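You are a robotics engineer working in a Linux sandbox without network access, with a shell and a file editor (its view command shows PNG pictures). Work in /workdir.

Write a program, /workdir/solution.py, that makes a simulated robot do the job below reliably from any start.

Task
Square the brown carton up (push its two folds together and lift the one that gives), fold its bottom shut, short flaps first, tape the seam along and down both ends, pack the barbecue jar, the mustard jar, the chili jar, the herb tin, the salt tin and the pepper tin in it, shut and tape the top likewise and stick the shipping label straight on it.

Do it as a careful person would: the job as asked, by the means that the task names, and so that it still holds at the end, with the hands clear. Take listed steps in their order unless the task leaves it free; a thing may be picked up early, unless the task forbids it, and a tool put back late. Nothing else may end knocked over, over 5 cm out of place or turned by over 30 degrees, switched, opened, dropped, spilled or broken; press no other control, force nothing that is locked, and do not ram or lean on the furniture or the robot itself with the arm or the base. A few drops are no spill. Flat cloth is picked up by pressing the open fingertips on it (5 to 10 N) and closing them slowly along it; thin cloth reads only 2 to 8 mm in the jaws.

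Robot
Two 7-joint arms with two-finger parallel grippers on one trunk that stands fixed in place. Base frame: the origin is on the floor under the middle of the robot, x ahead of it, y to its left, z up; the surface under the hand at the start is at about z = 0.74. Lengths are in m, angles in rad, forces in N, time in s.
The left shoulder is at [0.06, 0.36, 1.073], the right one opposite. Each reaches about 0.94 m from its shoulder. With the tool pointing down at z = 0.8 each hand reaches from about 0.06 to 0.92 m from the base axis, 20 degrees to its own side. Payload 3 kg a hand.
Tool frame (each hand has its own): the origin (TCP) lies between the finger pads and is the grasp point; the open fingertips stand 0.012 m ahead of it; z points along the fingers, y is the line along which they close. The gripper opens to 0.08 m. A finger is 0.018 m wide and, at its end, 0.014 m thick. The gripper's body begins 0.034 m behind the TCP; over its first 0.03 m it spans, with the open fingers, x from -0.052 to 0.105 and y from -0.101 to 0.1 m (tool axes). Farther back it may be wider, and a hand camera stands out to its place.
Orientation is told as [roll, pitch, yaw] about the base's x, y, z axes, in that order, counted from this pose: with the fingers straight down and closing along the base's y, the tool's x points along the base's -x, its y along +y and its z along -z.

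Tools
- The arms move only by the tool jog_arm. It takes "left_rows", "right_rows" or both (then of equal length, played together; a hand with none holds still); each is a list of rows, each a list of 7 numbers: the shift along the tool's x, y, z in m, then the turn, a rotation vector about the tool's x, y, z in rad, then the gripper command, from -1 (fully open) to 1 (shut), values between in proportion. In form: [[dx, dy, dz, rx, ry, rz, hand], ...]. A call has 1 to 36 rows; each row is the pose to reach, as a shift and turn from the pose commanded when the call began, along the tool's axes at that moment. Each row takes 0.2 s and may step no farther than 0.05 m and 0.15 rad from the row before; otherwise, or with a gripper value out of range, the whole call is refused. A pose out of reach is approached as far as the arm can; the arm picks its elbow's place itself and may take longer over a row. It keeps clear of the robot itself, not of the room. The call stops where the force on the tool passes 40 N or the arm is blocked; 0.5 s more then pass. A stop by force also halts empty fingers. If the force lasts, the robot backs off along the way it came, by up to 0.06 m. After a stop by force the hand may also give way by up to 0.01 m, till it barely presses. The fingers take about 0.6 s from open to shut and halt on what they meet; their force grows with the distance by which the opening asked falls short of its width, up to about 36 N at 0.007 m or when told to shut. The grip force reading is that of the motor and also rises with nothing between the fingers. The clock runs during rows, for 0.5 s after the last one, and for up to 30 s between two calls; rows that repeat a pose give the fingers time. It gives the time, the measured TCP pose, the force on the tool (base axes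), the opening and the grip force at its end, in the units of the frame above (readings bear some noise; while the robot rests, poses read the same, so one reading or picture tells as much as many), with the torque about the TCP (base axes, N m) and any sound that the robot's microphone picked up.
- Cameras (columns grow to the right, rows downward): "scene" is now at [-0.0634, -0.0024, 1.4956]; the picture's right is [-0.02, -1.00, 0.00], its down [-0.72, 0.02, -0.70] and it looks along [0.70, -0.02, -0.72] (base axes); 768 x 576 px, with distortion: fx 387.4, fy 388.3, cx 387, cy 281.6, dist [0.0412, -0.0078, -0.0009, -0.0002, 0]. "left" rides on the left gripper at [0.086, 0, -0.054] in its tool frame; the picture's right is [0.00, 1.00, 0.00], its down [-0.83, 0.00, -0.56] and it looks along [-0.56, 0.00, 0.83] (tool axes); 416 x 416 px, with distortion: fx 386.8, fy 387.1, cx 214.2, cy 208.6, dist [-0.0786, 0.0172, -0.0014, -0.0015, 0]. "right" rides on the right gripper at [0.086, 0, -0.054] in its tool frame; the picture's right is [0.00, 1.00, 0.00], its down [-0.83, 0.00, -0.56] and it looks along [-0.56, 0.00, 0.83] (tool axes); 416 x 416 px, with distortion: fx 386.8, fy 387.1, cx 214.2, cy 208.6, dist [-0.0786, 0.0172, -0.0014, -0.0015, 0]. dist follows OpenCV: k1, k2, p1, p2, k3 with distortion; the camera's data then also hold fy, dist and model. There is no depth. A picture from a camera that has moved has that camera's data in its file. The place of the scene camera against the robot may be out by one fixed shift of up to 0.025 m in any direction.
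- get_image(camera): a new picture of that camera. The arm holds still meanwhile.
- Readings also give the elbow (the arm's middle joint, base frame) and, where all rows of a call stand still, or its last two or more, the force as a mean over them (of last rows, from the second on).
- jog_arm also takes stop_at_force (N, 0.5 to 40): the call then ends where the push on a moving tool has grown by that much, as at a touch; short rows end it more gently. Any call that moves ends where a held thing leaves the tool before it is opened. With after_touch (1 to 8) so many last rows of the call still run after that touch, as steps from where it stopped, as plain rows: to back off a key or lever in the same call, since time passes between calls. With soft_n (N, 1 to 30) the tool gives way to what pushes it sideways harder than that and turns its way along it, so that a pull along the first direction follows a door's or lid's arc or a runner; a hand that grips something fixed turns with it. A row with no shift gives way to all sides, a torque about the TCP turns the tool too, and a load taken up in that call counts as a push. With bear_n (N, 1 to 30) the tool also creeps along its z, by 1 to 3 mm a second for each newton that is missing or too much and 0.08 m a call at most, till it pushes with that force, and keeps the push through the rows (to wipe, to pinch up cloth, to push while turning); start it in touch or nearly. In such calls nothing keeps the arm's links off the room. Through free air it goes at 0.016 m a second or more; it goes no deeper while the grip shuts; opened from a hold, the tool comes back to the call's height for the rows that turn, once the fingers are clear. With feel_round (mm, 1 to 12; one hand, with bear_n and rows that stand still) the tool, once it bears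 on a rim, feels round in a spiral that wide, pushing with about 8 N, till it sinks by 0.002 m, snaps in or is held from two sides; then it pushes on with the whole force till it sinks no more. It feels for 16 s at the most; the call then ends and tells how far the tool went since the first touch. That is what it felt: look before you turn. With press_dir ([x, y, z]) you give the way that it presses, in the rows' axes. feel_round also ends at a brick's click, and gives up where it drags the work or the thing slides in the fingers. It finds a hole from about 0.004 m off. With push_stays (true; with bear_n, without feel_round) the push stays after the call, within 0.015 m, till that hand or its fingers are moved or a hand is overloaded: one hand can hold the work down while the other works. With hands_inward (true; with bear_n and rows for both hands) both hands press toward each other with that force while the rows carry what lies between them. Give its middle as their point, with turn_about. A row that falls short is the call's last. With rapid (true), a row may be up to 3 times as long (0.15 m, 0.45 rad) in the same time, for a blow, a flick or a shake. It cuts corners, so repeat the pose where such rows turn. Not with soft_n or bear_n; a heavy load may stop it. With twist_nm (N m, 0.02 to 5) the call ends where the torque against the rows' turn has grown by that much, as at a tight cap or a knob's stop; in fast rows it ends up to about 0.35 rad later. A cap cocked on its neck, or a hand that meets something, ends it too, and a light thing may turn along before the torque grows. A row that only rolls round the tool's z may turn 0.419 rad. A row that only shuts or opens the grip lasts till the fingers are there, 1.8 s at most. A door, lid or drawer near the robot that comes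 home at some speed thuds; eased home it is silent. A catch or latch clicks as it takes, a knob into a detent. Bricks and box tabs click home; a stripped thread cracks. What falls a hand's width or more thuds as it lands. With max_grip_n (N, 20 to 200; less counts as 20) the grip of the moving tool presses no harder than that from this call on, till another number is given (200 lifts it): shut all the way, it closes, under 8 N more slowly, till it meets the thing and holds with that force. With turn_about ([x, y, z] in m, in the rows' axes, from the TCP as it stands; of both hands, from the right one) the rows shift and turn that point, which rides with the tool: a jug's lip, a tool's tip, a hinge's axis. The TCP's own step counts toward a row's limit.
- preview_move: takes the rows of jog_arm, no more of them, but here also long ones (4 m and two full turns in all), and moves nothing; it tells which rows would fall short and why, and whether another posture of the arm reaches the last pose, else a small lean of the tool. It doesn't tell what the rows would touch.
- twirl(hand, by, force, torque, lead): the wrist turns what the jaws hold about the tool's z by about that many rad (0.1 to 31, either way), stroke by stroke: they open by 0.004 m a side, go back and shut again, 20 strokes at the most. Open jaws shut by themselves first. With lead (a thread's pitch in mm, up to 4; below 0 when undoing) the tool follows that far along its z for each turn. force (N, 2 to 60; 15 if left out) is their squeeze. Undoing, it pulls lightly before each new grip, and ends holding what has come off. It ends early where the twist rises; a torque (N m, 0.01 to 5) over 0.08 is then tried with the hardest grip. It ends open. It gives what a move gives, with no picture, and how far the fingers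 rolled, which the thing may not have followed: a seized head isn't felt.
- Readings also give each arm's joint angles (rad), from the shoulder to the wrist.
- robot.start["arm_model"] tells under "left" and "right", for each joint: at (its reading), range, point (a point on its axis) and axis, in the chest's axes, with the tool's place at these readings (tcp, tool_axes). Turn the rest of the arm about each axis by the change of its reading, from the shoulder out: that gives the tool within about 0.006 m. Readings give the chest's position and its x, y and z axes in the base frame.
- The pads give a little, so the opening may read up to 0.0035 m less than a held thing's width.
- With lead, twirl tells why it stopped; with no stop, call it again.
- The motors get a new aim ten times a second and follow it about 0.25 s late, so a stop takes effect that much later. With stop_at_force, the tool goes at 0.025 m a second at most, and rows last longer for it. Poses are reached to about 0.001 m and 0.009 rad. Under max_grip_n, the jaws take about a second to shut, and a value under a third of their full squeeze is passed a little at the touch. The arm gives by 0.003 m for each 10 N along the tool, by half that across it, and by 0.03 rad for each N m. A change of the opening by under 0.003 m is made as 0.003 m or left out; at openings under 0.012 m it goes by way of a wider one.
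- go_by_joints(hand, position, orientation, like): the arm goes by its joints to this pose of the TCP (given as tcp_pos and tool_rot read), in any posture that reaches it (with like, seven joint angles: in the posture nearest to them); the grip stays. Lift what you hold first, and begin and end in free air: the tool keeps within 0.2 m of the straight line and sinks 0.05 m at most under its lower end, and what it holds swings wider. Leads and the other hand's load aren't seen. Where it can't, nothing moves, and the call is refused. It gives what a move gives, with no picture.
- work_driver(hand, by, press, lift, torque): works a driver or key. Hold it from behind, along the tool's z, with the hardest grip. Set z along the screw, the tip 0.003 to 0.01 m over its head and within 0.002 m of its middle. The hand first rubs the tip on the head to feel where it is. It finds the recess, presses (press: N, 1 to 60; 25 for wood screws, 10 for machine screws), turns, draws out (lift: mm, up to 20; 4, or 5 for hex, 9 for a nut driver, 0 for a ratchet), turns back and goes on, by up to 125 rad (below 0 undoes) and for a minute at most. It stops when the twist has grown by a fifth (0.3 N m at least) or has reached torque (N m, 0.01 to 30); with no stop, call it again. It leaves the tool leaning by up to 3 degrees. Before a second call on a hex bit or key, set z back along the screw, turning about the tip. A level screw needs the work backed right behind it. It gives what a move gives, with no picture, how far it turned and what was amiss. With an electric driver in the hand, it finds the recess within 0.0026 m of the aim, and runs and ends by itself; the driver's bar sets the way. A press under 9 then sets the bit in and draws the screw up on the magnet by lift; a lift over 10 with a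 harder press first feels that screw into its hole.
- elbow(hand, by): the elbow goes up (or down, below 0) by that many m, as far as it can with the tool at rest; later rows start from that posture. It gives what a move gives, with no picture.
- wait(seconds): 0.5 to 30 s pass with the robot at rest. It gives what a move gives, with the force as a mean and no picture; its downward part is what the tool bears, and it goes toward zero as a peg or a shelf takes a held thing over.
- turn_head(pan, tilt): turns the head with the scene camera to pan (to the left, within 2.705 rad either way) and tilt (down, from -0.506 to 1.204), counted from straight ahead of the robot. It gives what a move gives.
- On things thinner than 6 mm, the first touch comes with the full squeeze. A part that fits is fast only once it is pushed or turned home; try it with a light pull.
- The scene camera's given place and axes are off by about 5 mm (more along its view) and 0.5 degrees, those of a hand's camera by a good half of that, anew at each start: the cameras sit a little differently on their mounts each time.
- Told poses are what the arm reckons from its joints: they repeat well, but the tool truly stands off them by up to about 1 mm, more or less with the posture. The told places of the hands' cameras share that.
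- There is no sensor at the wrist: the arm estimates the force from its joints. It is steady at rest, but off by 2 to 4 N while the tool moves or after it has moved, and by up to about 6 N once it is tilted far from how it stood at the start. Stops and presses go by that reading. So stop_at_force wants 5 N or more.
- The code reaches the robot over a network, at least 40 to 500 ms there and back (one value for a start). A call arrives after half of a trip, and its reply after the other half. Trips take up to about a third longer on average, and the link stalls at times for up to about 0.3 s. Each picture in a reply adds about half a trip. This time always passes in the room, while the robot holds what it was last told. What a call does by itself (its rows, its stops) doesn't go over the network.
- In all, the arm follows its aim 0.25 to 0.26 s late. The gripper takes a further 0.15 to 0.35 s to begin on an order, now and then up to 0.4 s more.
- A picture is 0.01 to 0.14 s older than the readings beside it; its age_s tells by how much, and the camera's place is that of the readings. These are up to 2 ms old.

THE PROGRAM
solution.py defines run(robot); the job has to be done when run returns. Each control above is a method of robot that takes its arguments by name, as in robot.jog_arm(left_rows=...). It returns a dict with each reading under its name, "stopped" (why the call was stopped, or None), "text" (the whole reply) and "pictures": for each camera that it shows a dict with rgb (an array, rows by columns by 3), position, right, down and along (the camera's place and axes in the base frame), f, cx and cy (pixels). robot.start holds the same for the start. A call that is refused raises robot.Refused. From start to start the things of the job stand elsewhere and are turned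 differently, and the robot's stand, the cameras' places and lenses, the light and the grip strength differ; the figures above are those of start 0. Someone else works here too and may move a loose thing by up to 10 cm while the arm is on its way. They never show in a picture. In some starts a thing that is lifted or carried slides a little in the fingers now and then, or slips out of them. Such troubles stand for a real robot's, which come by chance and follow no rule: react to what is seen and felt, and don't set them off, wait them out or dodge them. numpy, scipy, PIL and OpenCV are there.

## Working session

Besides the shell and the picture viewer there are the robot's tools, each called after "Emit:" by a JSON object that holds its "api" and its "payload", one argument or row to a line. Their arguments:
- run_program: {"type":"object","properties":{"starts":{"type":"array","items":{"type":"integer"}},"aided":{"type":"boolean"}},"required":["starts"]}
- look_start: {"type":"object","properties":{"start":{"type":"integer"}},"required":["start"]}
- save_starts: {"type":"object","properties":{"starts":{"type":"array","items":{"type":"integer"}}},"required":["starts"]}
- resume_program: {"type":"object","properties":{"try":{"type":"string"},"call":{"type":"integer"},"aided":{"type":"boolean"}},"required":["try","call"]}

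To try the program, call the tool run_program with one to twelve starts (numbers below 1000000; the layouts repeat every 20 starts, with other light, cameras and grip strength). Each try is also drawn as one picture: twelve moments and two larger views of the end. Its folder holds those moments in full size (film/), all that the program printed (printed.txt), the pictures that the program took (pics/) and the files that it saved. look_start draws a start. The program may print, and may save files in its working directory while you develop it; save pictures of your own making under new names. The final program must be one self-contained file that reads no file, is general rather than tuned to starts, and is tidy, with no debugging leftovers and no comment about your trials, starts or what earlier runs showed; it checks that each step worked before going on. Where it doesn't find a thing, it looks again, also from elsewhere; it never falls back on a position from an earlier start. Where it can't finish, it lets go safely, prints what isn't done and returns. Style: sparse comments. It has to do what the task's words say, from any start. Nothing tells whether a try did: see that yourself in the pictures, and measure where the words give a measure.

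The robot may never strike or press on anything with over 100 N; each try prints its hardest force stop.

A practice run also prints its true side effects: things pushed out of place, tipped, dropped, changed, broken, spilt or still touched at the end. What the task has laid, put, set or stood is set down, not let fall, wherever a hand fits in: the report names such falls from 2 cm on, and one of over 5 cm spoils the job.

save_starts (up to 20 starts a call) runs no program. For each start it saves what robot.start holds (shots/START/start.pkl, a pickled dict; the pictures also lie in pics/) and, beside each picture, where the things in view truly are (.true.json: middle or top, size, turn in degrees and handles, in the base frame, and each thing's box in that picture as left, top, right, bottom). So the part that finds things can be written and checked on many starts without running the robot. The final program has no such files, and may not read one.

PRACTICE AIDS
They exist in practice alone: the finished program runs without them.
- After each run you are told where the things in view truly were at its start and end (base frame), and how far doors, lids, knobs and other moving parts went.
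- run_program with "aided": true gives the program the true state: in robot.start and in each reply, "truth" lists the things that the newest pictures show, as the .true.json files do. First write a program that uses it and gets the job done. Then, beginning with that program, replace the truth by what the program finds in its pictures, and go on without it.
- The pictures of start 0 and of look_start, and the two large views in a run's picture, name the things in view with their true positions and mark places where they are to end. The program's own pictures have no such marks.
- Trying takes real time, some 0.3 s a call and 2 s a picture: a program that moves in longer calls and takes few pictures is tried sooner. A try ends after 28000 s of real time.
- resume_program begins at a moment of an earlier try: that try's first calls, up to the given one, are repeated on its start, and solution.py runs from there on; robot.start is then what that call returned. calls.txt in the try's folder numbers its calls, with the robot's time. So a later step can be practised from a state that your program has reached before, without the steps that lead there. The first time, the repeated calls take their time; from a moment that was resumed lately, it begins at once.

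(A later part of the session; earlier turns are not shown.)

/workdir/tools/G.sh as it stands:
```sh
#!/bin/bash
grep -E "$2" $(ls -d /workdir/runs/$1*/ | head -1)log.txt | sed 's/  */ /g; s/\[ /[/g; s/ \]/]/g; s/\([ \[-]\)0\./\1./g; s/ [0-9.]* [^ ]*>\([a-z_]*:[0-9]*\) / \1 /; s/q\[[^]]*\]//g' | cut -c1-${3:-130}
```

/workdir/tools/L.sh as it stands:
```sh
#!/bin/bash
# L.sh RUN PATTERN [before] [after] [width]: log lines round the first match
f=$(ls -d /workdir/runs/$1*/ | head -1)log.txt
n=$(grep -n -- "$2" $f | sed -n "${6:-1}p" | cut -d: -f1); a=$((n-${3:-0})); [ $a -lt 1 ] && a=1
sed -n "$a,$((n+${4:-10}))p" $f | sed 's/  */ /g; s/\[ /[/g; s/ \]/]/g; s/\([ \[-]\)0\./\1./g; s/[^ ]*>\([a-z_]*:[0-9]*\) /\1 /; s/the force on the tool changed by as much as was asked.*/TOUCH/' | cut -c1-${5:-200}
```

Emit:
{"api": "run_program", "payload": {
  "starts": [41,42,43,44,47,49,51,53,54,56,57,59],
  "aided": true
}}

```text
start 41: the program ran to its end; ended at 756 s after 409 calls; force stops 0; side effects: none; picture: runs/075_start41/film.png
truly, at the start (base frame, m): brown carton middle [0.57, 0.038, 0.742], turned -84.0 degrees; barbecue jar middle [0.436, 0.185, 0.777], turned 87.0 degrees; brown carton inside top [0.525, 0.034, 0.828], turned -84.0 degrees; mustard jar middle [0.772, 0.131, 0.777], turned 60.0 degrees; chili jar middle [0.611, 0.214, 0.777], turned -107.0 degrees; herb tin middle [0.473, 0.407, 0.769], turned 137.0 degrees; salt tin middle [0.515, 0.24, 0.769], turned 163.0 degrees; pepper tin middle [0.654, 0.359, 0.769], turned 146.0 degrees; shipping label middle [0.626, -0.569, 0.815], turned -99.0 degrees; brown carton back bottom flap middle [0.493, -0.14, 0.752], turned to 0.0 degrees (shut 90.0, open 0.0); brown carton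 right bottom flap middle [0.5, -0.174, 0.745], turned to -0.0 degrees (shut 90.0, open 0.0); brown carton back wall middle [0.586, -0.131, 0.752], turned to 178.0 degrees (shut 90.0, open 0.0); brown carton back top flap middle [0.679, -0.122, 0.752], turned to 0.0 degrees (shut 90.0, open 0.0); brown carton front bottom flap middle [0.476, 0.029, 0.742], turned to 0.0 degrees (shut 90.0, open 0.0); brown carton left bottom flap middle [0.477, 0.065, 0.749], turned to 0.0 degrees (shut 90.0, open 0.0); brown carton left wall middle [0.566, 0.073, 0.749], turned to 2.0 degrees (shut 90.0, open 0.0)
truly, at the end (base frame, m): brown carton middle [0.489, 0.038, 0.876], turned -149.0 degrees; barbecue jar middle [0.552, 0.348, 0.777], turned 91.0 degrees; brown carton inside top [0.535, -0.036, 0.921], turned -149.0 degrees; mustard jar middle [0.772, 0.131, 0.777], turned 60.0 degrees; chili jar middle [0.704, 0.229, 0.777], turned -103.0 degrees; herb tin middle [0.473, 0.407, 0.769], turned 137.0 degrees; salt tin middle [0.464, 0.289, 0.769], turned 167.0 degrees; pepper tin middle [0.654, 0.359, 0.769], turned 146.0 degrees; shipping label middle [0.626, -0.569, 0.815], turned -99.0 degrees; brown carton right bottom flap middle [0.467, -0.078, 0.926], turned to 86.9 degrees (shut 90.0, open 0.0); brown carton back bottom flap middle [0.564, -0.085, 0.958], turned to 44.5 degrees (shut 90.0, open 0.0); brown carton front bottom flap middle [0.505, 0.012, 0.958], turned to 44.2 degrees (shut 90.0, open 0.0); brown carton right wall middle [0.431, -0.1, 0.876], turned to 89.9 degrees (shut 90.0, open 0.0); brown carton left bottom flap middle [0.602, 0.004, 0.926], turned to 86.9 degrees (shut 90.0, open 0.0); brown carton back wall middle [0.58, -0.111, 0.876],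 turned to 90.1 degrees (shut 90.0, open 0.0); brown carton left wall middle [0.639, 0.027, 0.876], turned to 89.9 degrees (shut 90.0, open 0.0)
truly, parts that move: brown carton back bottom flap turns from 90 (shut) to 0 (open) degrees: 0 at the start, -110.1 to 90.3 on the way, 44.5 at the end; brown carton right bottom flap turns from 90 (shut) to 0 (open) degrees: -0 at the start, -0.1 to 101.1 on the way, 86.9 at the end; brown carton back wall turns from 90 (shut) to 0 (open) degrees: 178 at the start, 47 to 178 on the way, 90.1 at the end; brown carton back top flap turns from 90 (shut) to 0 (open) degrees: 0 at the start, -0.5 to 1.7 on the way, 1.7 at the end; brown carton front bottom flap turns from 90 (shut) to 0 (open) degrees: 0 at the start, -111.2 to 90.3 on the way, 44.2 at the end; brown carton left bottom flap turns from 90 (shut) to 0 (open) degrees: 0 at the start, 0 to 101.8 on the way, 86.9 at the end; brown carton left wall turns from 90 (shut) to 0 (open) degrees: 2 at the start, 2 to 133 on the way, 89.9 at the end; brown carton left top flap turns from 90 (shut) to 0 (open) degrees: 0 at the start, 0 to 0 on the way, -0 at the end
tape the bottom: a move fell short (stopped in row 7 (right hand): the held thing left the tool; the commanded pose is now the measured one)
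tape the bottom: can't find the tape gun
tape the bottom: can't find the tape gun
tape the bottom: can't find the tape gun
FAILED in tape the bottom Trouble('gave up')

start 42: the program ran to its end; ended at 1067 s after 672 calls; force stops 0; side effects: none; picture: runs/075_start42/film.png
truly, at the start (base frame, m): brown carton middle [0.535, 0.135, 0.742], turned -90.0 degrees; barbecue jar middle [0.67, 0.317, 0.777], turned 88.0 degrees; brown carton inside top [0.49, 0.135, 0.828], turned -90.0 degrees; mustard jar middle [0.725, 0.414, 0.777], turned -127.0 degrees; chili jar middle [0.518, 0.335, 0.777], turned -136.0 degrees; herb tin middle [0.463, 0.454, 0.769], turned 24.0 degrees; salt tin middle [0.589, 0.512, 0.769], turned 24.0 degrees; pepper tin middle [0.72, 0.122, 0.769], turned 31.0 degrees; shipping label middle [0.61, -0.41, 0.815], turned -90.0 degrees; brown carton back bottom flap middle [0.441, -0.035, 0.752], turned to 0.0 degrees (shut 90.0, open 0.0); brown carton back wall middle [0.535, -0.035, 0.752], turned to 178.0 degrees (shut 90.0, open 0.0); brown carton back top flap middle [0.629, -0.035, 0.752], turned to 0.0 degrees (shut 90.0, open 0.0); brown carton front bottom flap middle [0.441, 0.135, 0.742], turned to 0.0 degrees (shut 90.0, open 0.0); brown carton left bottom flap middle [0.445, 0.17, 0.749], turned to 0.0 degrees (shut 90.0, open 0.0); brown carton left wall middle [0.535, 0.17, 0.749], turned to 2.0 degrees (shut 90.0, open 0.0); red tape gun middle [0.534, -0.261, 0.769], turned 10.0 degrees
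truly, at the end (base frame, m): brown carton middle [0.471, 0.093, 0.792], turned 31.0 degrees; shipping label middle [0.539, -0.013, 0.845], turned -59.0 degrees
truly, parts that move: brown carton back bottom flap turns from 90 (shut) to 0 (open) degrees: 0 at the start, -109.5 to 90.3 on the way, 90 at the end; brown carton back wall turns from 90 (shut) to 0 (open) degrees: 178 at the start, 47.4 to 178 on the way, 92.3 at the end; brown carton back top flap turns from 90 (shut) to 0 (open) degrees: 0 at the start, -110.2 to 90.3 on the way, 90.2 at the end; brown carton front bottom flap turns from 90 (shut) to 0 (open) degrees: 0 at the start, -111 to 90.3 on the way, 90 at the end; brown carton left bottom flap turns from 90 (shut) to 0 (open) degrees: 0 at the start, 0 to 106.2 on the way, 89.7 at the end; brown carton left wall turns from 90 (shut) to 0 (open) degrees: 2 at the start, 2 to 132.6 on the way, 87.7 at the end; brown carton right bottom flap turns from 90 (shut) to 0 (open) degrees: -0 at the start, -0 to 100.2 on the way, 89.7 at the end; brown carton left top flap turns from 90 (shut) to 0 (open) degrees: 0 at the start, -122 to 102.5 on the way, 89.9 at the end
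fold the bottom shut: the flaps aren't out of the way
pack the pepper tin: the pepper tin has moved
END take the hands away

start 43: the program ran to its end; ended at 1151 s after 607 calls; force stops 0; side effects: none; picture: runs/075_start43/film.png
truly, at the start (base frame, m): brown carton middle [0.585, 0.135, 0.742], turned -90.0 degrees; barbecue jar middle [0.417, 0.307, 0.777], turned 112.0 degrees; brown carton inside top [0.54, 0.135, 0.828], turned -90.0 degrees; mustard jar middle [0.588, 0.349, 0.777], turned -132.0 degrees; chili jar middle [0.678, 0.365, 0.777], turned 127.0 degrees; herb tin middle [0.502, 0.483, 0.769], turned -10.0 degrees; salt tin middle [0.583, 0.492, 0.769], turned 85.0 degrees; pepper tin middle [0.663, 0.483, 0.769], turned -163.0 degrees; shipping label middle [0.66, -0.41, 0.815], turned -90.0 degrees; brown carton back wall middle [0.585, -0.035, 0.752], turned to 178.0 degrees (shut 90.0, open 0.0); brown carton back top flap middle [0.679, -0.035, 0.752], turned to 0.0 degrees (shut 90.0, open 0.0); brown carton back bottom flap middle [0.491, -0.035, 0.752], turned to 0.0 degrees (shut 90.0, open 0.0); brown carton right bottom flap middle [0.495, -0.07, 0.745], turned to -0.0 degrees (shut 90.0, open 0.0); brown carton front top flap middle [0.679, 0.135, 0.742], turned to 0.0 degrees (shut 90.0, open 0.0); brown carton left wall middle [0.585, 0.17, 0.749], turned to 2.0 degrees (shut 90.0, open 0.0); brown carton left top flap middle [0.675, 0.17, 0.749], turned to 0.0 degrees (shut 90.0, open 0.0)
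truly, at the end (base frame, m): brown carton middle [0.505, 0.098, 0.792], turned 28.0 degrees; shipping label middle [0.568, -0.013, 0.845], turned -62.0 degrees
truly, parts that move: brown carton back wall turns from 90 (shut) to 0 (open) degrees: 178 at the start, 47.9 to 178 on the way, 90.1 at the end; brown carton back top flap turns from 90 (shut) to 0 (open) degrees: 0 at the start, -109.8 to 90.3 on the way, 90.2 at the end; brown carton back bottom flap turns from 90 (shut) to 0 (open) degrees: 0 at the start, -109.9 to 90.3 on the way, 90 at the end; brown carton right bottom flap turns from 90 (shut) to 0 (open) degrees: -0 at the start, -0 to 100.3 on the way, 89.7 at the end; brown carton front top flap turns from 90 (shut) to 0 (open) degrees: 0 at the start, -112 to 90.3 on the way, 90.2 at the end; brown carton left wall turns from 90 (shut) to 0 (open) degrees: 2 at the start, 2 to 132.1 on the way, 89.9 at the end; brown carton left top flap turns from 90 (shut) to 0 (open) degrees: 0 at the start, -122.6 to 102.8 on the way, 89.9 at the end; brown carton left bottom flap turns from 90 (shut) to 0 (open) degrees: 0 at the start, 0 to 102.3 on the way, 89.7 at the end
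END take the hands away

start 44: the program ran to its end; ended at 1166 s after 613 calls; force stops 0; side effects: none; picture: runs/075_start44/film.png
truly, at the start (base frame, m): brown carton middle [0.585, 0.035, 0.742], turned -90.0 degrees; barbecue jar middle [0.671, 0.405, 0.777], turned -100.0 degrees; brown carton inside top [0.54, 0.035, 0.828], turned -90.0 degrees; mustard jar middle [0.768, 0.135, 0.777], turned 111.0 degrees; chili jar middle [0.772, -0.035, 0.777], turned 102.0 degrees; herb tin middle [0.582, 0.281, 0.769], turned 166.0 degrees; salt tin middle [0.483, 0.392, 0.769], turned 5.0 degrees; pepper tin middle [0.716, 0.299, 0.769], turned 125.0 degrees; shipping label middle [0.66, -0.51, 0.815], turned -90.0 degrees; brown carton back bottom flap middle [0.491, -0.135, 0.752], turned to 0.0 degrees (shut 90.0, open 0.0); brown carton back wall middle [0.585, -0.135, 0.752], turned to 178.0 degrees (shut 90.0, open 0.0); brown carton right bottom flap middle [0.495, -0.17, 0.745], turned to -0.0 degrees (shut 90.0, open 0.0); brown carton back top flap middle [0.679, -0.135, 0.752], turned to 0.0 degrees (shut 90.0, open 0.0); brown carton front bottom flap middle [0.491, 0.035, 0.742], turned to 0.0 degrees (shut 90.0, open 0.0); brown carton left bottom flap middle [0.495, 0.07, 0.749], turned to 0.0 degrees (shut 90.0, open 0.0); brown carton left wall middle [0.585, 0.07, 0.749], turned to 2.0 degrees (shut 90.0, open 0.0)
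truly, at the end (base frame, m): brown carton middle [0.499, 0.023, 0.792], turned 29.0 degrees; shipping label middle [0.56, -0.085, 0.845], turned -61.0 degrees
truly, parts that move: brown carton back bottom flap turns from 90 (shut) to 0 (open) degrees: 0 at the start, -109.4 to 90.3 on the way, 90 at the end; brown carton back wall turns from 90 (shut) to 0 (open) degrees: 178 at the start, 47.6 to 178 on the way, 92.3 at the end; brown carton right bottom flap turns from 90 (shut) to 0 (open) degrees: -0 at the start, -0 to 100.2 on the way, 89.7 at the end; brown carton back top flap turns from 90 (shut) to 0 (open) degrees: 0 at the start, -109.8 to 90.3 on the way, 90.1 at the end; brown carton front bottom flap turns from 90 (shut) to 0 (open) degrees: 0 at the start, -111.8 to 90.3 on the way, 90 at the end; brown carton left bottom flap turns from 90 (shut) to 0 (open) degrees: 0 at the start, 0 to 101.2 on the way, 89.7 at the end; brown carton left wall turns from 90 (shut) to 0 (open) degrees: 2 at the start, 2 to 132.4 on the way, 87.7 at the end; brown carton left top flap turns from 90 (shut) to 0 (open) degrees: 0 at the start, -122.3 to 103 on the way, 89.9 at the end
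END take the hands away

start 47: the program ran to its end; ended at 1061 s after 644 calls; force stops 0; side effects: none; picture: runs/075_start47/film.png
truly, at the start (base frame, m): barbecue jar middle [0.475, 0.208, 0.777], turned 119.0 degrees; brown carton inside top [0.59, 0.035, 0.828], turned -90.0 degrees; mustard jar middle [0.526, 0.408, 0.777], turned 84.0 degrees; chili jar middle [0.788, 0.212, 0.777], turned 157.0 degrees; herb tin middle [0.491, 0.33, 0.769], turned 177.0 degrees; salt tin middle [0.621, 0.337, 0.769], turned -174.0 degrees; pepper tin middle [0.824, 0.04, 0.769], turned -138.0 degrees; shipping label middle [0.71, -0.51, 0.815], turned -90.0 degrees; brown carton back wall middle [0.635, -0.135, 0.752], turned to 178.0 degrees (shut 90.0, open 0.0); brown carton back top flap middle [0.729, -0.135, 0.752], turned to 0.0 degrees (shut 90.0, open 0.0); red tape gun middle [0.634, -0.361, 0.769], turned 10.0 degrees; brown carton back bottom flap middle [0.541, -0.135, 0.752], turned to 0.0 degrees (shut 90.0, open 0.0); brown carton right bottom flap middle [0.545, -0.17, 0.745], turned to -0.0 degrees (shut 90.0, open 0.0); brown carton left bottom flap middle [0.545, 0.07, 0.749], turned to 0.0 degrees (shut 90.0, open 0.0); brown carton left wall middle [0.635, 0.07, 0.749], turned to 2.0 degrees (shut 90.0, open 0.0); brown carton front top flap middle [0.729, 0.035, 0.742], turned to 0.0 degrees (shut 90.0, open 0.0)
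truly, at the end (base frame, m): brown carton middle [0.531, 0.048, 0.792], turned 24.0 degrees; shipping label middle [0.589, -0.067, 0.845], turned -66.0 degrees
truly, parts that move: brown carton back wall turns from 90 (shut) to 0 (open) degrees: 178 at the start, 47.4 to 178 on the way, 92.2 at the end; brown carton back top flap turns from 90 (shut) to 0 (open) degrees: 0 at the start, -109.9 to 90.3 on the way, 90.1 at the end; brown carton back bottom flap turns from 90 (shut) to 0 (open) degrees: 0 at the start, -110.9 to 90.3 on the way, 90 at the end; brown carton right bottom flap turns from 90 (shut) to 0 (open) degrees: -0 at the start, -0 to 100.4 on the way, 89.7 at the end; brown carton left bottom flap turns from 90 (shut) to 0 (open) degrees: 0 at the start, -0.1 to 101.1 on the way, 89.7 at the end; brown carton left wall turns from 90 (shut) to 0 (open) degrees: 2 at the start, 2 to 132.6 on the way, 87.8 at the end; brown carton front top flap turns from 90 (shut) to 0 (open) degrees: 0 at the start, -111.3 to 90.3 on the way, 90.2 at the end; brown carton front bottom flap turns from 90 (shut) to 0 (open) degrees: 0 at the start, -112.4 to 90.3 on the way, 90 at the end
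clear the work place: the salt tin has moved
clear the work place: a move fell short (stopped in row 4 (left hand): the held thing left the tool; the commanded pose is now the measured one)
END take the hands away

start 49: the program ran to its end; ended at 1164 s after 707 calls; force stops 0; side effects: none; picture: runs/075_start49/film.png
truly, at the start (base frame, m): barbecue jar middle [0.346, 0.117, 0.777], turned -92.0 degrees; brown carton inside top [0.416, -0.066, 0.828], turned -102.0 degrees; mustard jar middle [0.543, 0.105, 0.777], turned -172.0 degrees; chili jar middle [0.432, 0.271, 0.777], turned -162.0 degrees; herb tin middle [0.453, 0.141, 0.769], turned 4.0 degrees; salt tin middle [0.535, 0.269, 0.769], turned 177.0 degrees; pepper tin middle [0.612, 0.3, 0.769], turned 110.0 degrees; shipping label middle [0.446, -0.664, 0.815], turned -80.0 degrees; leaflet middle [0.826, -0.122, 0.873], turned -84.0 degrees; brown carton back top flap middle [0.515, -0.262, 0.752], turned to 0.0 degrees (shut 90.0, open 0.0); brown carton front top flap middle [0.551, -0.096, 0.742], turned to 0.0 degrees (shut 90.0, open 0.0); brown carton left top flap middle [0.555, -0.061, 0.749], turned to 0.0 degrees (shut 90.0, open 0.0); red tape gun middle [0.537, -0.446, 0.769], turned 4.0 degrees; brown carton back wall middle [0.424, -0.242, 0.752], turned to 178.0 degrees (shut 90.0, open 0.0); brown carton left wall middle [0.467, -0.042, 0.749], turned to 2.0 degrees (shut 90.0, open 0.0); brown carton back bottom flap middle [0.332, -0.222, 0.752], turned to 0.0 degrees (shut 90.0, open 0.0)
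truly, at the end (base frame, m): brown carton middle [0.461, 0.01, 0.792], turned 33.0 degrees; shipping label middle [0.536, -0.094, 0.845], turned -56.0 degrees; label feeder middle [0.472, -0.659, 0.777], turned -80.0 degrees
truly, parts that move: brown carton back top flap turns from 90 (shut) to 0 (open) degrees: 0 at the start, -111.1 to 90.3 on the way, 90.2 at the end; brown carton front top flap turns from 90 (shut) to 0 (open) degrees: 0 at the start, -111.6 to 90.3 on the way, 90.2 at the end; brown carton left top flap turns from 90 (shut) to 0 (open) degrees: 0 at the start, -121.5 to 101.7 on the way, 89.9 at the end; brown carton back wall turns from 90 (shut) to 0 (open) degrees: 178 at the start, 46.7 to 178 on the way, 92.2 at the end; brown carton left wall turns from 90 (shut) to 0 (open) degrees: 2 at the start, 2 to 133.3 on the way, 87.8 at the end; brown carton back bottom flap turns from 90 (shut) to 0 (open) degrees: 0 at the start, -109.9 to 90.3 on the way, 90 at the end; brown carton left bottom flap turns from 90 (shut) to 0 (open) degrees: 0 at the start, -0.3 to 101.9 on the way, 89.7 at the end; brown carton front bottom flap turns from 90 (shut) to 0 (open) degrees: 0 at the start, -110.6 to 90.3 on the way, 90 at the end
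tape the bottom: a move fell short (stopped in row 10 (right hand): the held thing left the tool; the commanded pose is now the measured one)
END take the hands away

start 51: the program ran to its end; ended at 789 s after 454 calls; force stops 0; side effects: none; picture: runs/075_start51/film.png
truly, at the start (base frame, m): brown carton middle [0.418, -0.037, 0.742], turned -75.0 degrees; barbecue jar middle [0.346, 0.262, 0.777], turned 147.0 degrees; brown carton inside top [0.375, -0.048, 0.828], turned -75.0 degrees; mustard jar middle [0.427, 0.173, 0.777], turned 6.0 degrees; chili jar middle [0.569, 0.246, 0.777], turned 2.0 degrees; herb tin middle [0.301, 0.145, 0.769], turned 83.0 degrees; salt tin middle [0.552, 0.141, 0.769], turned -26.0 degrees; pepper tin middle [0.481, 0.309, 0.769], turned 132.0 degrees; shipping label middle [0.437, -0.573, 0.815], turned -99.0 degrees; brown carton back top flap middle [0.551, -0.178, 0.752], turned to 0.0 degrees (shut 90.0, open 0.0); brown carton back wall middle [0.461, -0.202, 0.752], turned to 178.0 degrees (shut 90.0, open 0.0); brown carton front top flap middle [0.509, -0.014, 0.742], turned to 0.0 degrees (shut 90.0, open 0.0); brown carton back bottom flap middle [0.37, -0.225, 0.752], turned to 0.0 degrees (shut 90.0, open 0.0); brown carton left top flap middle [0.496, 0.019, 0.749], turned to 0.0 degrees (shut 90.0, open 0.0); leaflet middle [0.781, -0.097, 0.873], turned -81.0 degrees; brown carton left wall middle [0.409, -0.003, 0.749], turned to 2.0 degrees (shut 90.0, open 0.0)
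truly, at the end (base frame, m): brown carton middle [0.408, 0.05, 0.876], turned -140.0 degrees; barbecue jar middle [0.352, 0.203, 0.777], turned 149.0 degrees; brown carton inside top [0.463, -0.016, 0.921], turned -140.0 degrees; mustard jar middle [0.415, 0.381, 0.777], turned 7.0 degrees; salt tin middle [0.664, 0.191, 0.769], turned -27.0 degrees; pepper tin middle [0.481, 0.309, 0.769], turned 132.0 degrees; shipping label middle [0.437, -0.573, 0.815], turned -99.0 degrees; brown carton front bottom flap middle [0.435, 0.017, 0.927], turned to 90.3 degrees (shut 90.0, open 0.0); brown carton back bottom flap middle [0.486, -0.054, 0.927], turned to 90.2 degrees (shut 90.0, open 0.0); brown carton back wall middle [0.514, -0.087, 0.876], turned to 92.3 degrees (shut 90.0, open 0.0); brown carton right bottom flap middle [0.401, -0.07, 0.923], turned to 90.0 degrees (shut 90.0, open 0.0); brown carton right wall middle [0.367, -0.097, 0.876], turned to 87.7 degrees (shut 90.0, open 0.0); brown carton front top flap middle [0.408, 0.05, 0.783], turned to 0.5 degrees (shut 90.0, open 0.0); leaflet middle [0.781, -0.097, 0.873], turned -81.0 degrees; brown carton right top flap middle [0.367, -0.096, 0.787], turned to 0.0 degrees (shut 90.0, open 0.0); red tape gun middle [0.553, -0.432, 0.769], turned 0.0 degrees
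truly, parts that move: brown carton back top flap turns from 90 (shut) to 0 (open) degrees: 0 at the start, 0 to 2.2 on the way, 1 at the end; brown carton back wall turns from 90 (shut) to 0 (open) degrees: 178 at the start, 47.2 to 178 on the way, 92.3 at the end; brown carton front top flap turns from 90 (shut) to 0 (open) degrees: 0 at the start, -2.8 to 0.9 on the way, 0.5 at the end; brown carton back bottom flap turns from 90 (shut) to 0 (open) degrees: 0 at the start, -109.7 to 90.3 on the way, 90.2 at the end; brown carton left top flap turns from 90 (shut) to 0 (open) degrees: 0 at the start, 0 to 0 on the way, -0 at the end; brown carton left wall turns from 90 (shut) to 0 (open) degrees: 2 at the start, 2 to 132.8 on the way, 87.7 at the end; brown carton left bottom flap turns from 90 (shut) to 0 (open) degrees: 0 at the start, -1.1 to 100.8 on the way, 90 at the end; brown carton front bottom flap turns from 90 (shut) to 0 (open) degrees: 0 at the start, -111.1 to 90.3 on the way, 90.3 at the end
clear the work place: the barbecue jar has moved
tape the bottom: the tape doesn't cover the seam and both ends
turn the carton upright: a move fell short (out of reach)
turn the carton upright: a move fell short (out of reach)
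turn the carton upright: a move fell short (out of reach)
turn the carton upright: a move fell short (out of reach)
FAILED in turn the carton upright Trouble('gave up')

start 53: the program ran to its end; ended at 1194 s after 645 calls; force stops 0; side effects: none; picture: runs/075_start53/film.png
truly, at the start (base frame, m): barbecue jar middle [0.431, 0.277, 0.777], turned -120.0 degrees; brown carton inside top [0.49, 0.035, 0.828], turned -90.0 degrees; mustard jar middle [0.53, 0.225, 0.777], turned -69.0 degrees; chili jar middle [0.545, 0.374, 0.777], turned -21.0 degrees; herb tin middle [0.649, 0.406, 0.769], turned 134.0 degrees; salt tin middle [0.711, 0.189, 0.769], turned -16.0 degrees; pepper tin middle [0.705, 0.038, 0.769], turned -180.0 degrees; shipping label middle [0.61, -0.51, 0.815], turned -90.0 degrees; brown carton back wall middle [0.535, -0.135, 0.752], turned to 178.0 degrees (shut 90.0, open 0.0); brown carton back top flap middle [0.629, -0.135, 0.752], turned to 0.0 degrees (shut 90.0, open 0.0); brown carton back bottom flap middle [0.441, -0.135, 0.752], turned to 0.0 degrees (shut 90.0, open 0.0); brown carton front top flap middle [0.629, 0.035, 0.742], turned to 0.0 degrees (shut 90.0, open 0.0); brown carton left wall middle [0.535, 0.07, 0.749], turned to 2.0 degrees (shut 90.0, open 0.0); red tape gun middle [0.534, -0.361, 0.769], turned 10.0 degrees; brown carton left top flap middle [0.625, 0.07, 0.749], turned to 0.0 degrees (shut 90.0, open 0.0); brown carton front bottom flap middle [0.441, 0.035, 0.742], turned to 0.0 degrees (shut 90.0, open 0.0)
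truly, at the end (base frame, m): brown carton middle [0.471, 0.018, 0.792], turned 32.0 degrees; shipping label middle [0.546, -0.084, 0.845], turned -57.0 degrees
truly, parts that move: brown carton back wall turns from 90 (shut) to 0 (open) degrees: 178 at the start, 47.8 to 178 on the way, 92.3 at the end; brown carton back top flap turns from 90 (shut) to 0 (open) degrees: 0 at the start, -110.1 to 90.3 on the way, 90.2 at the end; brown carton back bottom flap turns from 90 (shut) to 0 (open) degrees: 0 at the start, -109.6 to 90.3 on the way, 90 at the end; brown carton front top flap turns from 90 (shut) to 0 (open) degrees: 0 at the start, -111.5 to 90.3 on the way, 90.2 at the end; brown carton left wall turns from 90 (shut) to 0 (open) degrees: 2 at the start, 2 to 132.2 on the way, 87.7 at the end; brown carton left top flap turns from 90 (shut) to 0 (open) degrees: 0 at the start, -121.8 to 103.2 on the way, 89.9 at the end; brown carton front bottom flap turns from 90 (shut) to 0 (open) degrees: 0 at the start, -110.1 to 90.3 on the way, 90 at the end; brown carton left bottom flap turns from 90 (shut) to 0 (open) degrees: 0 at the start, -0.2 to 102.4 on the way, 89.7 at the end
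clear the work place: the barbecue jar has moved
END take the hands away

start 54: the program ran to its end; ended at 1201 s after 629 calls; force stops 0; side effects: none; picture: runs/075_start54/film.png
truly, at the start (base frame, m): brown carton middle [0.585, -0.015, 0.742], turned -90.0 degrees; barbecue jar middle [0.466, 0.218, 0.777], turned 166.0 degrees; brown carton inside top [0.54, -0.015, 0.828], turned -90.0 degrees; mustard jar middle [0.626, 0.269, 0.777], turned -147.0 degrees; chili jar middle [0.675, 0.175, 0.777], turned -60.0 degrees; herb tin middle [0.422, 0.307, 0.769], turned -49.0 degrees; salt tin middle [0.524, 0.304, 0.769], turned -113.0 degrees; pepper tin middle [0.72, 0.274, 0.769], turned -156.0 degrees; shipping label middle [0.66, -0.56, 0.815], turned -90.0 degrees; brown carton back wall middle [0.585, -0.185, 0.752], turned to 178.0 degrees (shut 90.0, open 0.0); brown carton back top flap middle [0.679, -0.185, 0.752], turned to 0.0 degrees (shut 90.0, open 0.0); brown carton back bottom flap middle [0.491, -0.185, 0.752], turned to 0.0 degrees (shut 90.0, open 0.0); red tape gun middle [0.584, -0.411, 0.769], turned 10.0 degrees; brown carton front top flap middle [0.679, -0.015, 0.742], turned to 0.0 degrees (shut 90.0, open 0.0); brown carton left wall middle [0.585, 0.02, 0.749], turned to 2.0 degrees (shut 90.0, open 0.0); brown carton left top flap middle [0.675, 0.02, 0.749], turned to 0.0 degrees (shut 90.0, open 0.0)
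truly, at the end (base frame, m): brown carton middle [0.503, 0.021, 0.792], turned 29.0 degrees; shipping label middle [0.575, -0.086, 0.845], turned -60.0 degrees
truly, parts that move: brown carton back wall turns from 90 (shut) to 0 (open) degrees: 178 at the start, 47.2 to 178 on the way, 92.1 at the end; brown carton back top flap turns from 90 (shut) to 0 (open) degrees: 0 at the start, -109.5 to 90.3 on the way, 90.2 at the end; brown carton back bottom flap turns from 90 (shut) to 0 (open) degrees: 0 at the start, -109 to 90.3 on the way, 90 at the end; brown carton front top flap turns from 90 (shut) to 0 (open) degrees: 0 at the start, -111.5 to 90.3 on the way, 90.1 at the end; brown carton left wall turns from 90 (shut) to 0 (open) degrees: 2 at the start, 2 to 132.8 on the way, 87.9 at the end; brown carton left top flap turns from 90 (shut) to 0 (open) degrees: 0 at the start, -121.8 to 100.6 on the way, 89.9 at the end; brown carton left bottom flap turns from 90 (shut) to 0 (open) degrees: 0 at the start, -0.3 to 101.9 on the way, 89.7 at the end; brown carton right bottom flap turns from 90 (shut) to 0 (open) degrees: -0 at the start, -0.4 to 100.1 on the way, 89.7 at the end
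END take the hands away

start 56: the program ran to its end; ended at 1040 s after 646 calls; force stops 0; side effects: none; picture: runs/075_start56/film.png
truly, at the start (base frame, m): brown carton middle [0.585, -0.015, 0.742], turned -90.0 degrees; barbecue jar middle [0.68, 0.259, 0.777], turned -135.0 degrees; brown carton inside top [0.54, -0.015, 0.828], turned -90.0 degrees; mustard jar middle [0.775, 0.155, 0.777], turned -39.0 degrees; chili jar middle [0.589, 0.267, 0.777], turned 1.0 degrees; herb tin middle [0.496, 0.214, 0.769], turned -26.0 degrees; salt tin middle [0.514, 0.296, 0.769], turned 142.0 degrees; pepper tin middle [0.594, 0.184, 0.769], turned -19.0 degrees; shipping label middle [0.66, -0.56, 0.815], turned -90.0 degrees; brown carton back bottom flap middle [0.491, -0.185, 0.752], turned to 0.0 degrees (shut 90.0, open 0.0); brown carton back wall middle [0.585, -0.185, 0.752], turned to 178.0 degrees (shut 90.0, open 0.0); brown carton right bottom flap middle [0.495, -0.22, 0.745], turned to -0.0 degrees (shut 90.0, open 0.0); brown carton front bottom flap middle [0.491, -0.015, 0.742], turned to 0.0 degrees (shut 90.0, open 0.0); brown carton left bottom flap middle [0.495, 0.02, 0.749], turned to 0.0 degrees (shut 90.0, open 0.0); brown carton left wall middle [0.585, 0.02, 0.749], turned to 2.0 degrees (shut 90.0, open 0.0); brown carton back top flap middle [0.679, -0.185, 0.752], turned to 0.0 degrees (shut 90.0, open 0.0)
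truly, at the end (base frame, m): brown carton middle [0.494, 0.016, 0.792], turned 30.0 degrees; shipping label middle [0.561, -0.095, 0.845], turned -60.0 degrees
truly, parts that move: brown carton back bottom flap turns from 90 (shut) to 0 (open) degrees: 0 at the start, -109.3 to 90.3 on the way, 90 at the end; brown carton back wall turns from 90 (shut) to 0 (open) degrees: 178 at the start, 47.8 to 178 on the way, 90.6 at the end; brown carton right bottom flap turns from 90 (shut) to 0 (open) degrees: -0 at the start, -0.2 to 100 on the way, 89.7 at the end; brown carton front bottom flap turns from 90 (shut) to 0 (open) degrees: 0 at the start, -110.8 to 90.3 on the way, 90 at the end; brown carton left bottom flap turns from 90 (shut) to 0 (open) degrees: 0 at the start, 0 to 100.1 on the way, 89.7 at the end; brown carton left wall turns from 90 (shut) to 0 (open) degrees: 2 at the start, 2 to 132.2 on the way, 89.4 at the end; brown carton back top flap turns from 90 (shut) to 0 (open) degrees: 0 at the start, -108.9 to 90.3 on the way, 90.2 at the end; brown carton left top flap turns from 90 (shut) to 0 (open) degrees: 0 at the start, -122 to 102.9 on the way, 89.9 at the end
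END take the hands away

start 57: the program ran to its end; ended at 1151 s after 674 calls; force stops 0; side effects: none; picture: runs/075_start57/film.png
truly, at the start (base frame, m): barbecue jar middle [0.317, 0.351, 0.777], turned 178.0 degrees; brown carton inside top [0.429, 0.08, 0.828], turned -98.0 degrees; mustard jar middle [0.712, 0.281, 0.777], turned 137.0 degrees; chili jar middle [0.403, 0.285, 0.777], turned -18.0 degrees; herb tin middle [0.479, 0.374, 0.769], turned 121.0 degrees; salt tin middle [0.589, 0.377, 0.769], turned 112.0 degrees; pepper tin middle [0.516, 0.26, 0.769], turned -6.0 degrees; shipping label middle [0.524, -0.514, 0.815], turned -52.0 degrees; brown carton back top flap middle [0.543, -0.107, 0.752], turned to 0.0 degrees (shut 90.0, open 0.0); brown carton front top flap middle [0.566, 0.061, 0.742], turned to 0.0 degrees (shut 90.0, open 0.0); brown carton left top flap middle [0.567, 0.097, 0.749], turned to 0.0 degrees (shut 90.0, open 0.0); leaflet middle [0.842, -0.052, 0.873], turned -91.0 degrees; brown carton back wall middle [0.45, -0.094, 0.752], turned to 178.0 degrees (shut 90.0, open 0.0); brown carton left wall middle [0.478, 0.109, 0.749], turned to 2.0 degrees (shut 90.0, open 0.0); brown carton back bottom flap middle [0.357, -0.082, 0.752], turned to 0.0 degrees (shut 90.0, open 0.0); brown carton front bottom flap middle [0.38, 0.087, 0.742], turned to 0.0 degrees (shut 90.0, open 0.0)
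truly, at the end (base frame, m): brown carton middle [0.472, 0.064, 0.792], turned 31.0 degrees; shipping label middle [0.546, -0.038, 0.845], turned -59.0 degrees; label feeder middle [0.545, -0.498, 0.777], turned -52.0 degrees
truly, parts that move: brown carton back top flap turns from 90 (shut) to 0 (open) degrees: 0 at the start, -110.2 to 90.3 on the way, 90.2 at the end; brown carton front top flap turns from 90 (shut) to 0 (open) degrees: 0 at the start, -113.3 to 90.3 on the way, 90.2 at the end; brown carton left top flap turns from 90 (shut) to 0 (open) degrees: 0 at the start, -121.8 to 101.5 on the way, 89.9 at the end; brown carton back wall turns from 90 (shut) to 0 (open) degrees: 178 at the start, 47.6 to 178 on the way, 92.3 at the end; brown carton left wall turns from 90 (shut) to 0 (open) degrees: 2 at the start, 2 to 132.4 on the way, 87.7 at the end; brown carton back bottom flap turns from 90 (shut) to 0 (open) degrees: 0 at the start, -109.2 to 90.3 on the way, 90 at the end; brown carton front bottom flap turns from 90 (shut) to 0 (open) degrees: 0 at the start, -111.9 to 90.3 on the way, 90 at the end; brown carton left bottom flap turns from 90 (shut) to 0 (open) degrees: 0 at the start, -0.3 to 102.1 on the way, 89.7 at the end
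pack the salt tin: a move fell short (stopped in row 4 (left hand): the held thing left the tool; the commanded pose is now the measured one)
END take the hands away

start 59: the program ran to its end; ended at 1218 s after 653 calls; force stops 0; side effects: none; picture: runs/075_start59/film.png
truly, at the start (base frame, m): brown carton middle [0.475, 0.051, 0.742], turned -73.0 degrees; barbecue jar middle [0.658, 0.303, 0.777], turned -168.0 degrees; brown carton inside top [0.432, 0.038, 0.828], turned -73.0 degrees; mustard jar middle [0.5, 0.252, 0.777], turned -99.0 degrees; chili jar middle [0.579, 0.504, 0.777], turned -18.0 degrees; herb tin middle [0.417, 0.287, 0.769], turned 139.0 degrees; salt tin middle [0.698, 0.187, 0.769], turned -164.0 degrees; pepper tin middle [0.74, 0.285, 0.769], turned 152.0 degrees; shipping label middle [0.64, -0.495, 0.815], turned -91.0 degrees; brown carton back bottom flap middle [0.434, -0.139, 0.752], turned to 0.0 degrees (shut 90.0, open 0.0); brown carton front bottom flap middle [0.385, 0.024, 0.742], turned to 0.0 degrees (shut 90.0, open 0.0); brown carton left bottom flap middle [0.379, 0.059, 0.749], turned to 0.0 degrees (shut 90.0, open 0.0); brown carton back wall middle [0.524, -0.112, 0.752], turned to 178.0 degrees (shut 90.0, open 0.0); brown carton left wall middle [0.465, 0.084, 0.749], turned to 2.0 degrees (shut 90.0, open 0.0); brown carton back top flap middle [0.613, -0.085, 0.752], turned to 0.0 degrees (shut 90.0, open 0.0); brown carton front top flap middle [0.565, 0.077, 0.742], turned to 0.0 degrees (shut 90.0, open 0.0)
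truly, at the end (base frame, m): brown carton middle [0.473, 0.041, 0.792], turned 31.0 degrees; shipping label middle [0.545, -0.064, 0.845], turned -59.0 degrees
truly, parts that move: brown carton back bottom flap turns from 90 (shut) to 0 (open) degrees: 0 at the start, -110.4 to 90.3 on the way, 90 at the end; brown carton front bottom flap turns from 90 (shut) to 0 (open) degrees: 0 at the start, -111.1 to 90.3 on the way, 90 at the end; brown carton left bottom flap turns from 90 (shut) to 0 (open) degrees: 0 at the start, 0 to 101 on the way, 89.7 at the end; brown carton back wall turns from 90 (shut) to 0 (open) degrees: 178 at the start, 47.4 to 178 on the way, 92.3 at the end; brown carton left wall turns from 90 (shut) to 0 (open) degrees: 2 at the start, 2 to 132.6 on the way, 87.7 at the end; brown carton back top flap turns from 90 (shut) to 0 (open) degrees: 0 at the start, -110.9 to 90.3 on the way, 90.1 at the end; brown carton front top flap turns from 90 (shut) to 0 (open) degrees: 0 at the start, -112.2 to 90.3 on the way, 90.1 at the end; brown carton left top flap turns from 90 (shut) to 0 (open) degrees: 0 at the start, -122.8 to 102.2 on the way, 89.9 at the end
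END take the hands away
```

```bash
cd /workdir && tools/L.sh 075_start41 "held thing left" 4 30 210; echo; tools/G.sh 075_start51 "out of reach|see taped|see box|see leaflet|see table|heard" 260 | tail -42
```

```text
 221 461.2 grip_gun:1373 | r [.6 -.394 .769] F[1 -1 0] w0.0600 q[-.1 .5 . 2.3 -.4 -. .4]
 222 463.2 grip_gun:1374 | r [.6 -.395 .769] F[2 -2 2] w0.0219 q[-.1 .5 -. 2.3 -.4 -. .4]
 223 466.1 take_gun:1399 | r [.6 -.395 1.06] F[0 0 -4] w0.0219 q[-.4 -.1 .3 2.3 . .7 .]
 224 469.9 tape:1478 | r [.686 -.381 1.138] F[0 0 -5] w0.0219 q[-.5 .9 .4 .9 .8 2.2 1.1]
 225 472.1 tape:1478 | r [.685 -.148 1.136] F[0 1 1] w0.0000 q[-.3 .7 .4 1.2 .9 1.8 1.1] >> heard: thud >> stopped in row 7 (right hand): the held thing left the tool; the commanded pose is now the measured one
!! tape the bottom: a move fell short (stopped in row 7 (right hand): the held thing left the tool; the commanded pose is now the measured one)
 226 474.2 let_go:925 | l [.483 -.081 .941] F[1 -3 15] w0.0467 q[.3 .4 .5 2. -.2 .8 1.5] | r [.685 -.149 1.136] F[1 2 0] w0.0200 q[-.3 .7 .4 1.2 .9 1.8 1.1]
 227 475.7 let_go:926 | l [.481 -.079 .993] F[1 1 1] w0.0477 q[.3 .3 .5 1.9 -.2 1. 1.4] | r [.701 -.174 1.173] F[-1 1 -2] w0.0200 q[-.3 .8 .4 1.1 .9 1.9 1.2]
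 228 477.0 let_go:927 | l [.481 -.08 1.032] F[0 0 1] w0.0476 q[.3 .2 .5 1.9 -.1 1. 1.4]
 229 478.0 stand_over:993 | l [.481 -.079 1.038] F[0 -1 0] w0.0476 q[.3 .2 .5 1.9 -.1 1.1 1.4]
 230 479.5 stand_over:994 | l [.482 .024 1.038] F[0 0 -1] w0.0476 q[.2 . .5 2.2 . 1. 1.2] | r [.7 -.278 1.173] F[-1 0 -2] w0.0200 q[-.4 .8 .4 1. .9 2.1 1.1]
 231 485.3 stand_over:994 | l [.456 .107 1.138] F[0 -1 -1] w0.0796 q[.3 -.3 .3 2.2 .1 1.2 -.5] | r [.625 -.195 1.145] F[0 -2 1] w0.0798 q[-.3 .1 .6 1.8 -.1 1.3 -1.8]
 232 487.1 stand_over:994 | r [.625 -.195 1.145] F[-1 -1 0] w0.0798 q[. .1 .3 1.8 -. 1.3 -1.8]
 233 488.2 stand_over:994 | l [.456 .097 1.145] F[0 2 -1] w0.0796 q[.3 -.3 .3 2.2 .1 1.2 -.5] | r [.625 -.187 1.145] F[0 -2 1] w0.0798 q[. .1 .3 1.8 -. 1.3 -1.8]
 see box [.54 -.041 30.239] L0.57 S0.48 .87 err 2 mm .2 deg [45. 46. 90. 90.] | bbf=45.2 bw=91.6 fbf=44.9 lbf=88.4 lw=88.4 rbf=88.4 rw=88.4
 236 491.3 stand_beside:999 | r [.625 -.203 1.146] F[0 1 1] w0.0798 q[. .1 .2 1.8 -. 1.3 -1.8]
 237 492.6 stand_beside:999 | r [.676 -.273 1.13] F[1 0 -1] w0.0798 q[-.1 .3 .2 1.6 .1 1.4 -2.]
 238 493.8 stand_beside:999 | r [.676 -.275 1.13] F[1 -1 0] w0.0798 q[-.1 .3 .2 1.6 .1 1.4 -2.]
 239 497.1 press_seam:1444 | l [.479 .026 1.049] F[1 0 2] w0.0756 q[.2 -. .5 2.1 . 1. 1.2]
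 240 498.6 press_seam:1444 | l [.479 -.076 1.049] F[-1 0 1] w0.0756 q[.3 .2 .5 1.9 -.1 1.1 1.4]
 241 500.1 press_seam:1445 | l [.479 -.076 1.001] F[0 1 -1] w0.0756 q[.3 .3 .5 1.9 -.2 1. 1.4]
 242 501.5 press_seam:1446 | l [.479 -.076 .989] F[1 1 0] w0.0756 q[.3 .3 .5 2. -.2 .9 1.4]
 243 506.2 press_seam:1447 | l [.48 -.077 .941] F[-2 -1 9] w0.0319 q[.3 .4 .5 2. -.2 .8 1.5]
 244 507.9 press_seam:1448 | l [.48 -.077 .941] F[-2 0 17] w0.0319 q[.3 .4 .5 2. -.2 .8 1.5]
 245 509.4 stand_beside:999 | r [.675 -.377 1.13] F[1 0 1] w0.0798 q[-.2 .3 .1 1.6 .1 1.4 -2.2]
 246 510.5 stand_beside:999 | r [.675 -.377 1.13] F[1 0 1] w0.0798 q[-.2 .3 .1 1.6 .1 1.4 -2.2]
 247 512.0 stand_beside:999 | r [.676 -.274 1.131] F[-1 0 1] w0.0798 q[-.1 .3 .2 1.6 .1 1.4 -2.]
 see box [.538 -.042 30.346] S0.76 .76 err 2 mm .3 deg [90. 90. 90. 90.] | 
 249 514.2 seek:940 | r [.676 -.378 1.13] F[1 -1 1] w0.0798 q[-.2 .3 .1 1.6 .1 1.4 -2.2]
 250 518.5 seek:940 | r [.586 -.565 .995] F[0 -2 0] w0.0597 q[-.2 .1 -.2 2.1 . .9 -.2]
 251 520.2 seek:940 | r [.586 -.565 .995] F[0 -2 2] w0.0597 q[-.5 .1 .2 2.1 -. .9 -.2]
 252 521.3 seek:940 | r [.586 -.565 .995] F[0 -2 2] w0.0597 q[-.5 .1 .2 2.1 -. .9 -.2]
 see label [.626 -.571 -8.294] L0.66 S0.71 .71 err 1 mm .7 deg 
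 254 524.4 seek:940 | r [.581 -.393 .99] F[0 0 0] w0.0597 q[-.4 . .3 2.3 -. .9 .1]
 255 526.3 seek:940 | r [.581 -.391 .99] F[0 0 1] w0.0597 q[-.4 . .3 2.3 -. .9 .1]

 245 tape:1478 | r [.564 .056 1.12] F[1 1 -4] w0.0218  >> heard: rip, rip
 249 tape:1478 | r [.537 .035 1.121] F[3 2 6] w0.0218  >> heard: rip
 255 tape:1480 | r [.407 -.072 1.093] F[2 2 2] w0.0218  >> heard: rip, rip
 256 tape:1480 | r [.346 -.123 1.086] F[0 1 2] w0.0218  >> heard: rip, rip
 257 tape:1480 | r [.297 -.164 1.082] F[2 1 1] w0.0218  >> heard: rip, rip
 260 tape:1481 | r [.247 -.204 1.018] F[-6 -4 -3] w0.0221  >> heard: rip
 263 tape:1481 | r [.247 -.204 1.001] F[-2 -2 -3] w0.0221  >> heard: rip
 264 tape:1481 | r [.247 -.204 .985] F[-2 -2 -2] w0.0221  >> heard: rip
 266 tape:1481 | r [.299 -.161 1.044] F[-5 -4 -4] w0.0223  >> heard: snap
 see box [.46 -.021 39.623] S0.86 .86 err 4 mm -.4 deg [90. 90. 90. 90.] | bw=92.3 lw=87.7 rw=87.7
 see taped .85
 see box [.46 -.02 39.65] S0.87 .87 err 4 mm -.3 deg [90. 90. 90. 90.] | bw=92.3 lw=87.7 rw=87.7
 see taped .85
 see box [.459 -.021 39.411] S0.78 .78 err 5 mm -.6 deg BAD [90. 90. 90. 90.] | bw=92.3 rw=87.7
 345 tape:1478 | r [.589 .079 1.059] F[5 4 -6] w0.0220  >> heard: rip
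 347 tape:1478 | r [.587 .077 1.086] F[4 3 -8] w0.0223  >> heard: rip
 348 tape:1478 | r [.562 .056 1.121] F[1 1 -2] w0.0218  >> heard: rip
 353 tape:1478 | r [.536 .036 1.121] F[3 2 4] w0.0218  >> heard: rip
 358 tape:1480 | r [.406 -.071 1.092] F[2 2 3] w0.0218  >> heard: rip, rip
 359 tape:1480 | r [.345 -.122 1.085] F[2 1 1] w0.0220  >> heard: rip, rip
 362 tape:1480 | r [.296 -.162 1.08] F[1 1 3] w0.0220  >> heard: rip, rip
 364 tape:1481 | r [.248 -.202 1.017] F[-6 -5 -4] w0.0223  >> heard: rip
 366 tape:1481 | r [.247 -.202 1.] F[-2 -2 -3] w0.0223  >> heard: rip
 369 tape:1481 | r [.299 -.16 1.043] F[-5 -3 -4] w0.0224  >> heard: snap
 see box [.46 -.02 39.813] S0.83 .83 err 4 mm -.2 deg [90. 90. 90. 90.] | bw=92.3 lw=87.7 rw=87.7
 see taped .89
 see taped 1.00
 see taped 1.00
 see taped 1.00
 see box [.46 -.019 39.787] S0.90 .90 err 4 mm -.2 deg [90. 91. 90. 90.] | bw=92.3 lw=87.7 rw=87.7
 409 move_box:1240 | l [.382 .075 .909] F[1 1 0] w0.0700  | r [.538 -.114 .879] F[1 1 0] w0.0699  >> left hand out of reach, approached as far as the arm can: row 5 (row 5: joint 5 at its end (1 is at the shoulder); short by .029 m and .0 rad)
!! turn the carton upright: a move fell short (out of reach)
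 411 let_go:926 | l [.364 .095 .942] F[1 0 -1] w0.0799  | r [.557 -.137 .915] F[-1 0 -2] w0.0799  >> left hand out of reach, approached as far as the arm can: row 3 (row 3: the arm would meet the robot's body; short by .004 m and .0 rad)
 see box [.46 -.019 39.813] S0.86 .86 err 4 mm -.2 deg [91. 91. 90. 90.] | bw=92.3 lw=87.7 rw=87.7
 422 move_box:1240 | l [.382 .076 .903] F[1 1 1] w0.0700  | r [.537 -.114 .879] F[1 0 0] w0.0699  >> left hand out of reach, approached as far as the arm can: row 5 (row 5: joint 5 at its end (1 is at the shoulder); short by .023 m and .0 rad)
!! turn the carton upright: a move fell short (out of reach)
 see box [.46 -.019 39.831] S0.87 .87 err 4 mm -.2 deg [91. 91. 90. 90.] | bw=92.3 lw=87.7 rw=87.7
 435 move_box:1240 | l [.381 .075 .909] F[2 0 0] w0.0700  | r [.539 -.114 .88] F[0 0 -1] w0.0699  >> left hand out of reach, approached as far as the arm can: row 5 (row 5: joint 5 at its end (1 is at the shoulder); short by .029 m and .0 rad)
!! turn the carton upright: a move fell short (out of reach)
 see box [.46 -.019 39.867] S0.86 .86 err 4 mm -.1 deg [91. 91. 90. 90.] | bw=92.3 lw=87.7 rw=87.7
 448 move_box:1240 | l [.382 .076 .903] F[2 0 0] w0.0700  | r [.539 -.114 .88] F[0 0 0] w0.0699  >> left hand out of reach, approached as far as the arm can: row 5 (row 5: joint 5 at its end (1 is at the shoulder); short by .023 m and .0 rad)
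!! turn the carton upright: a move fell short (out of reach)
```

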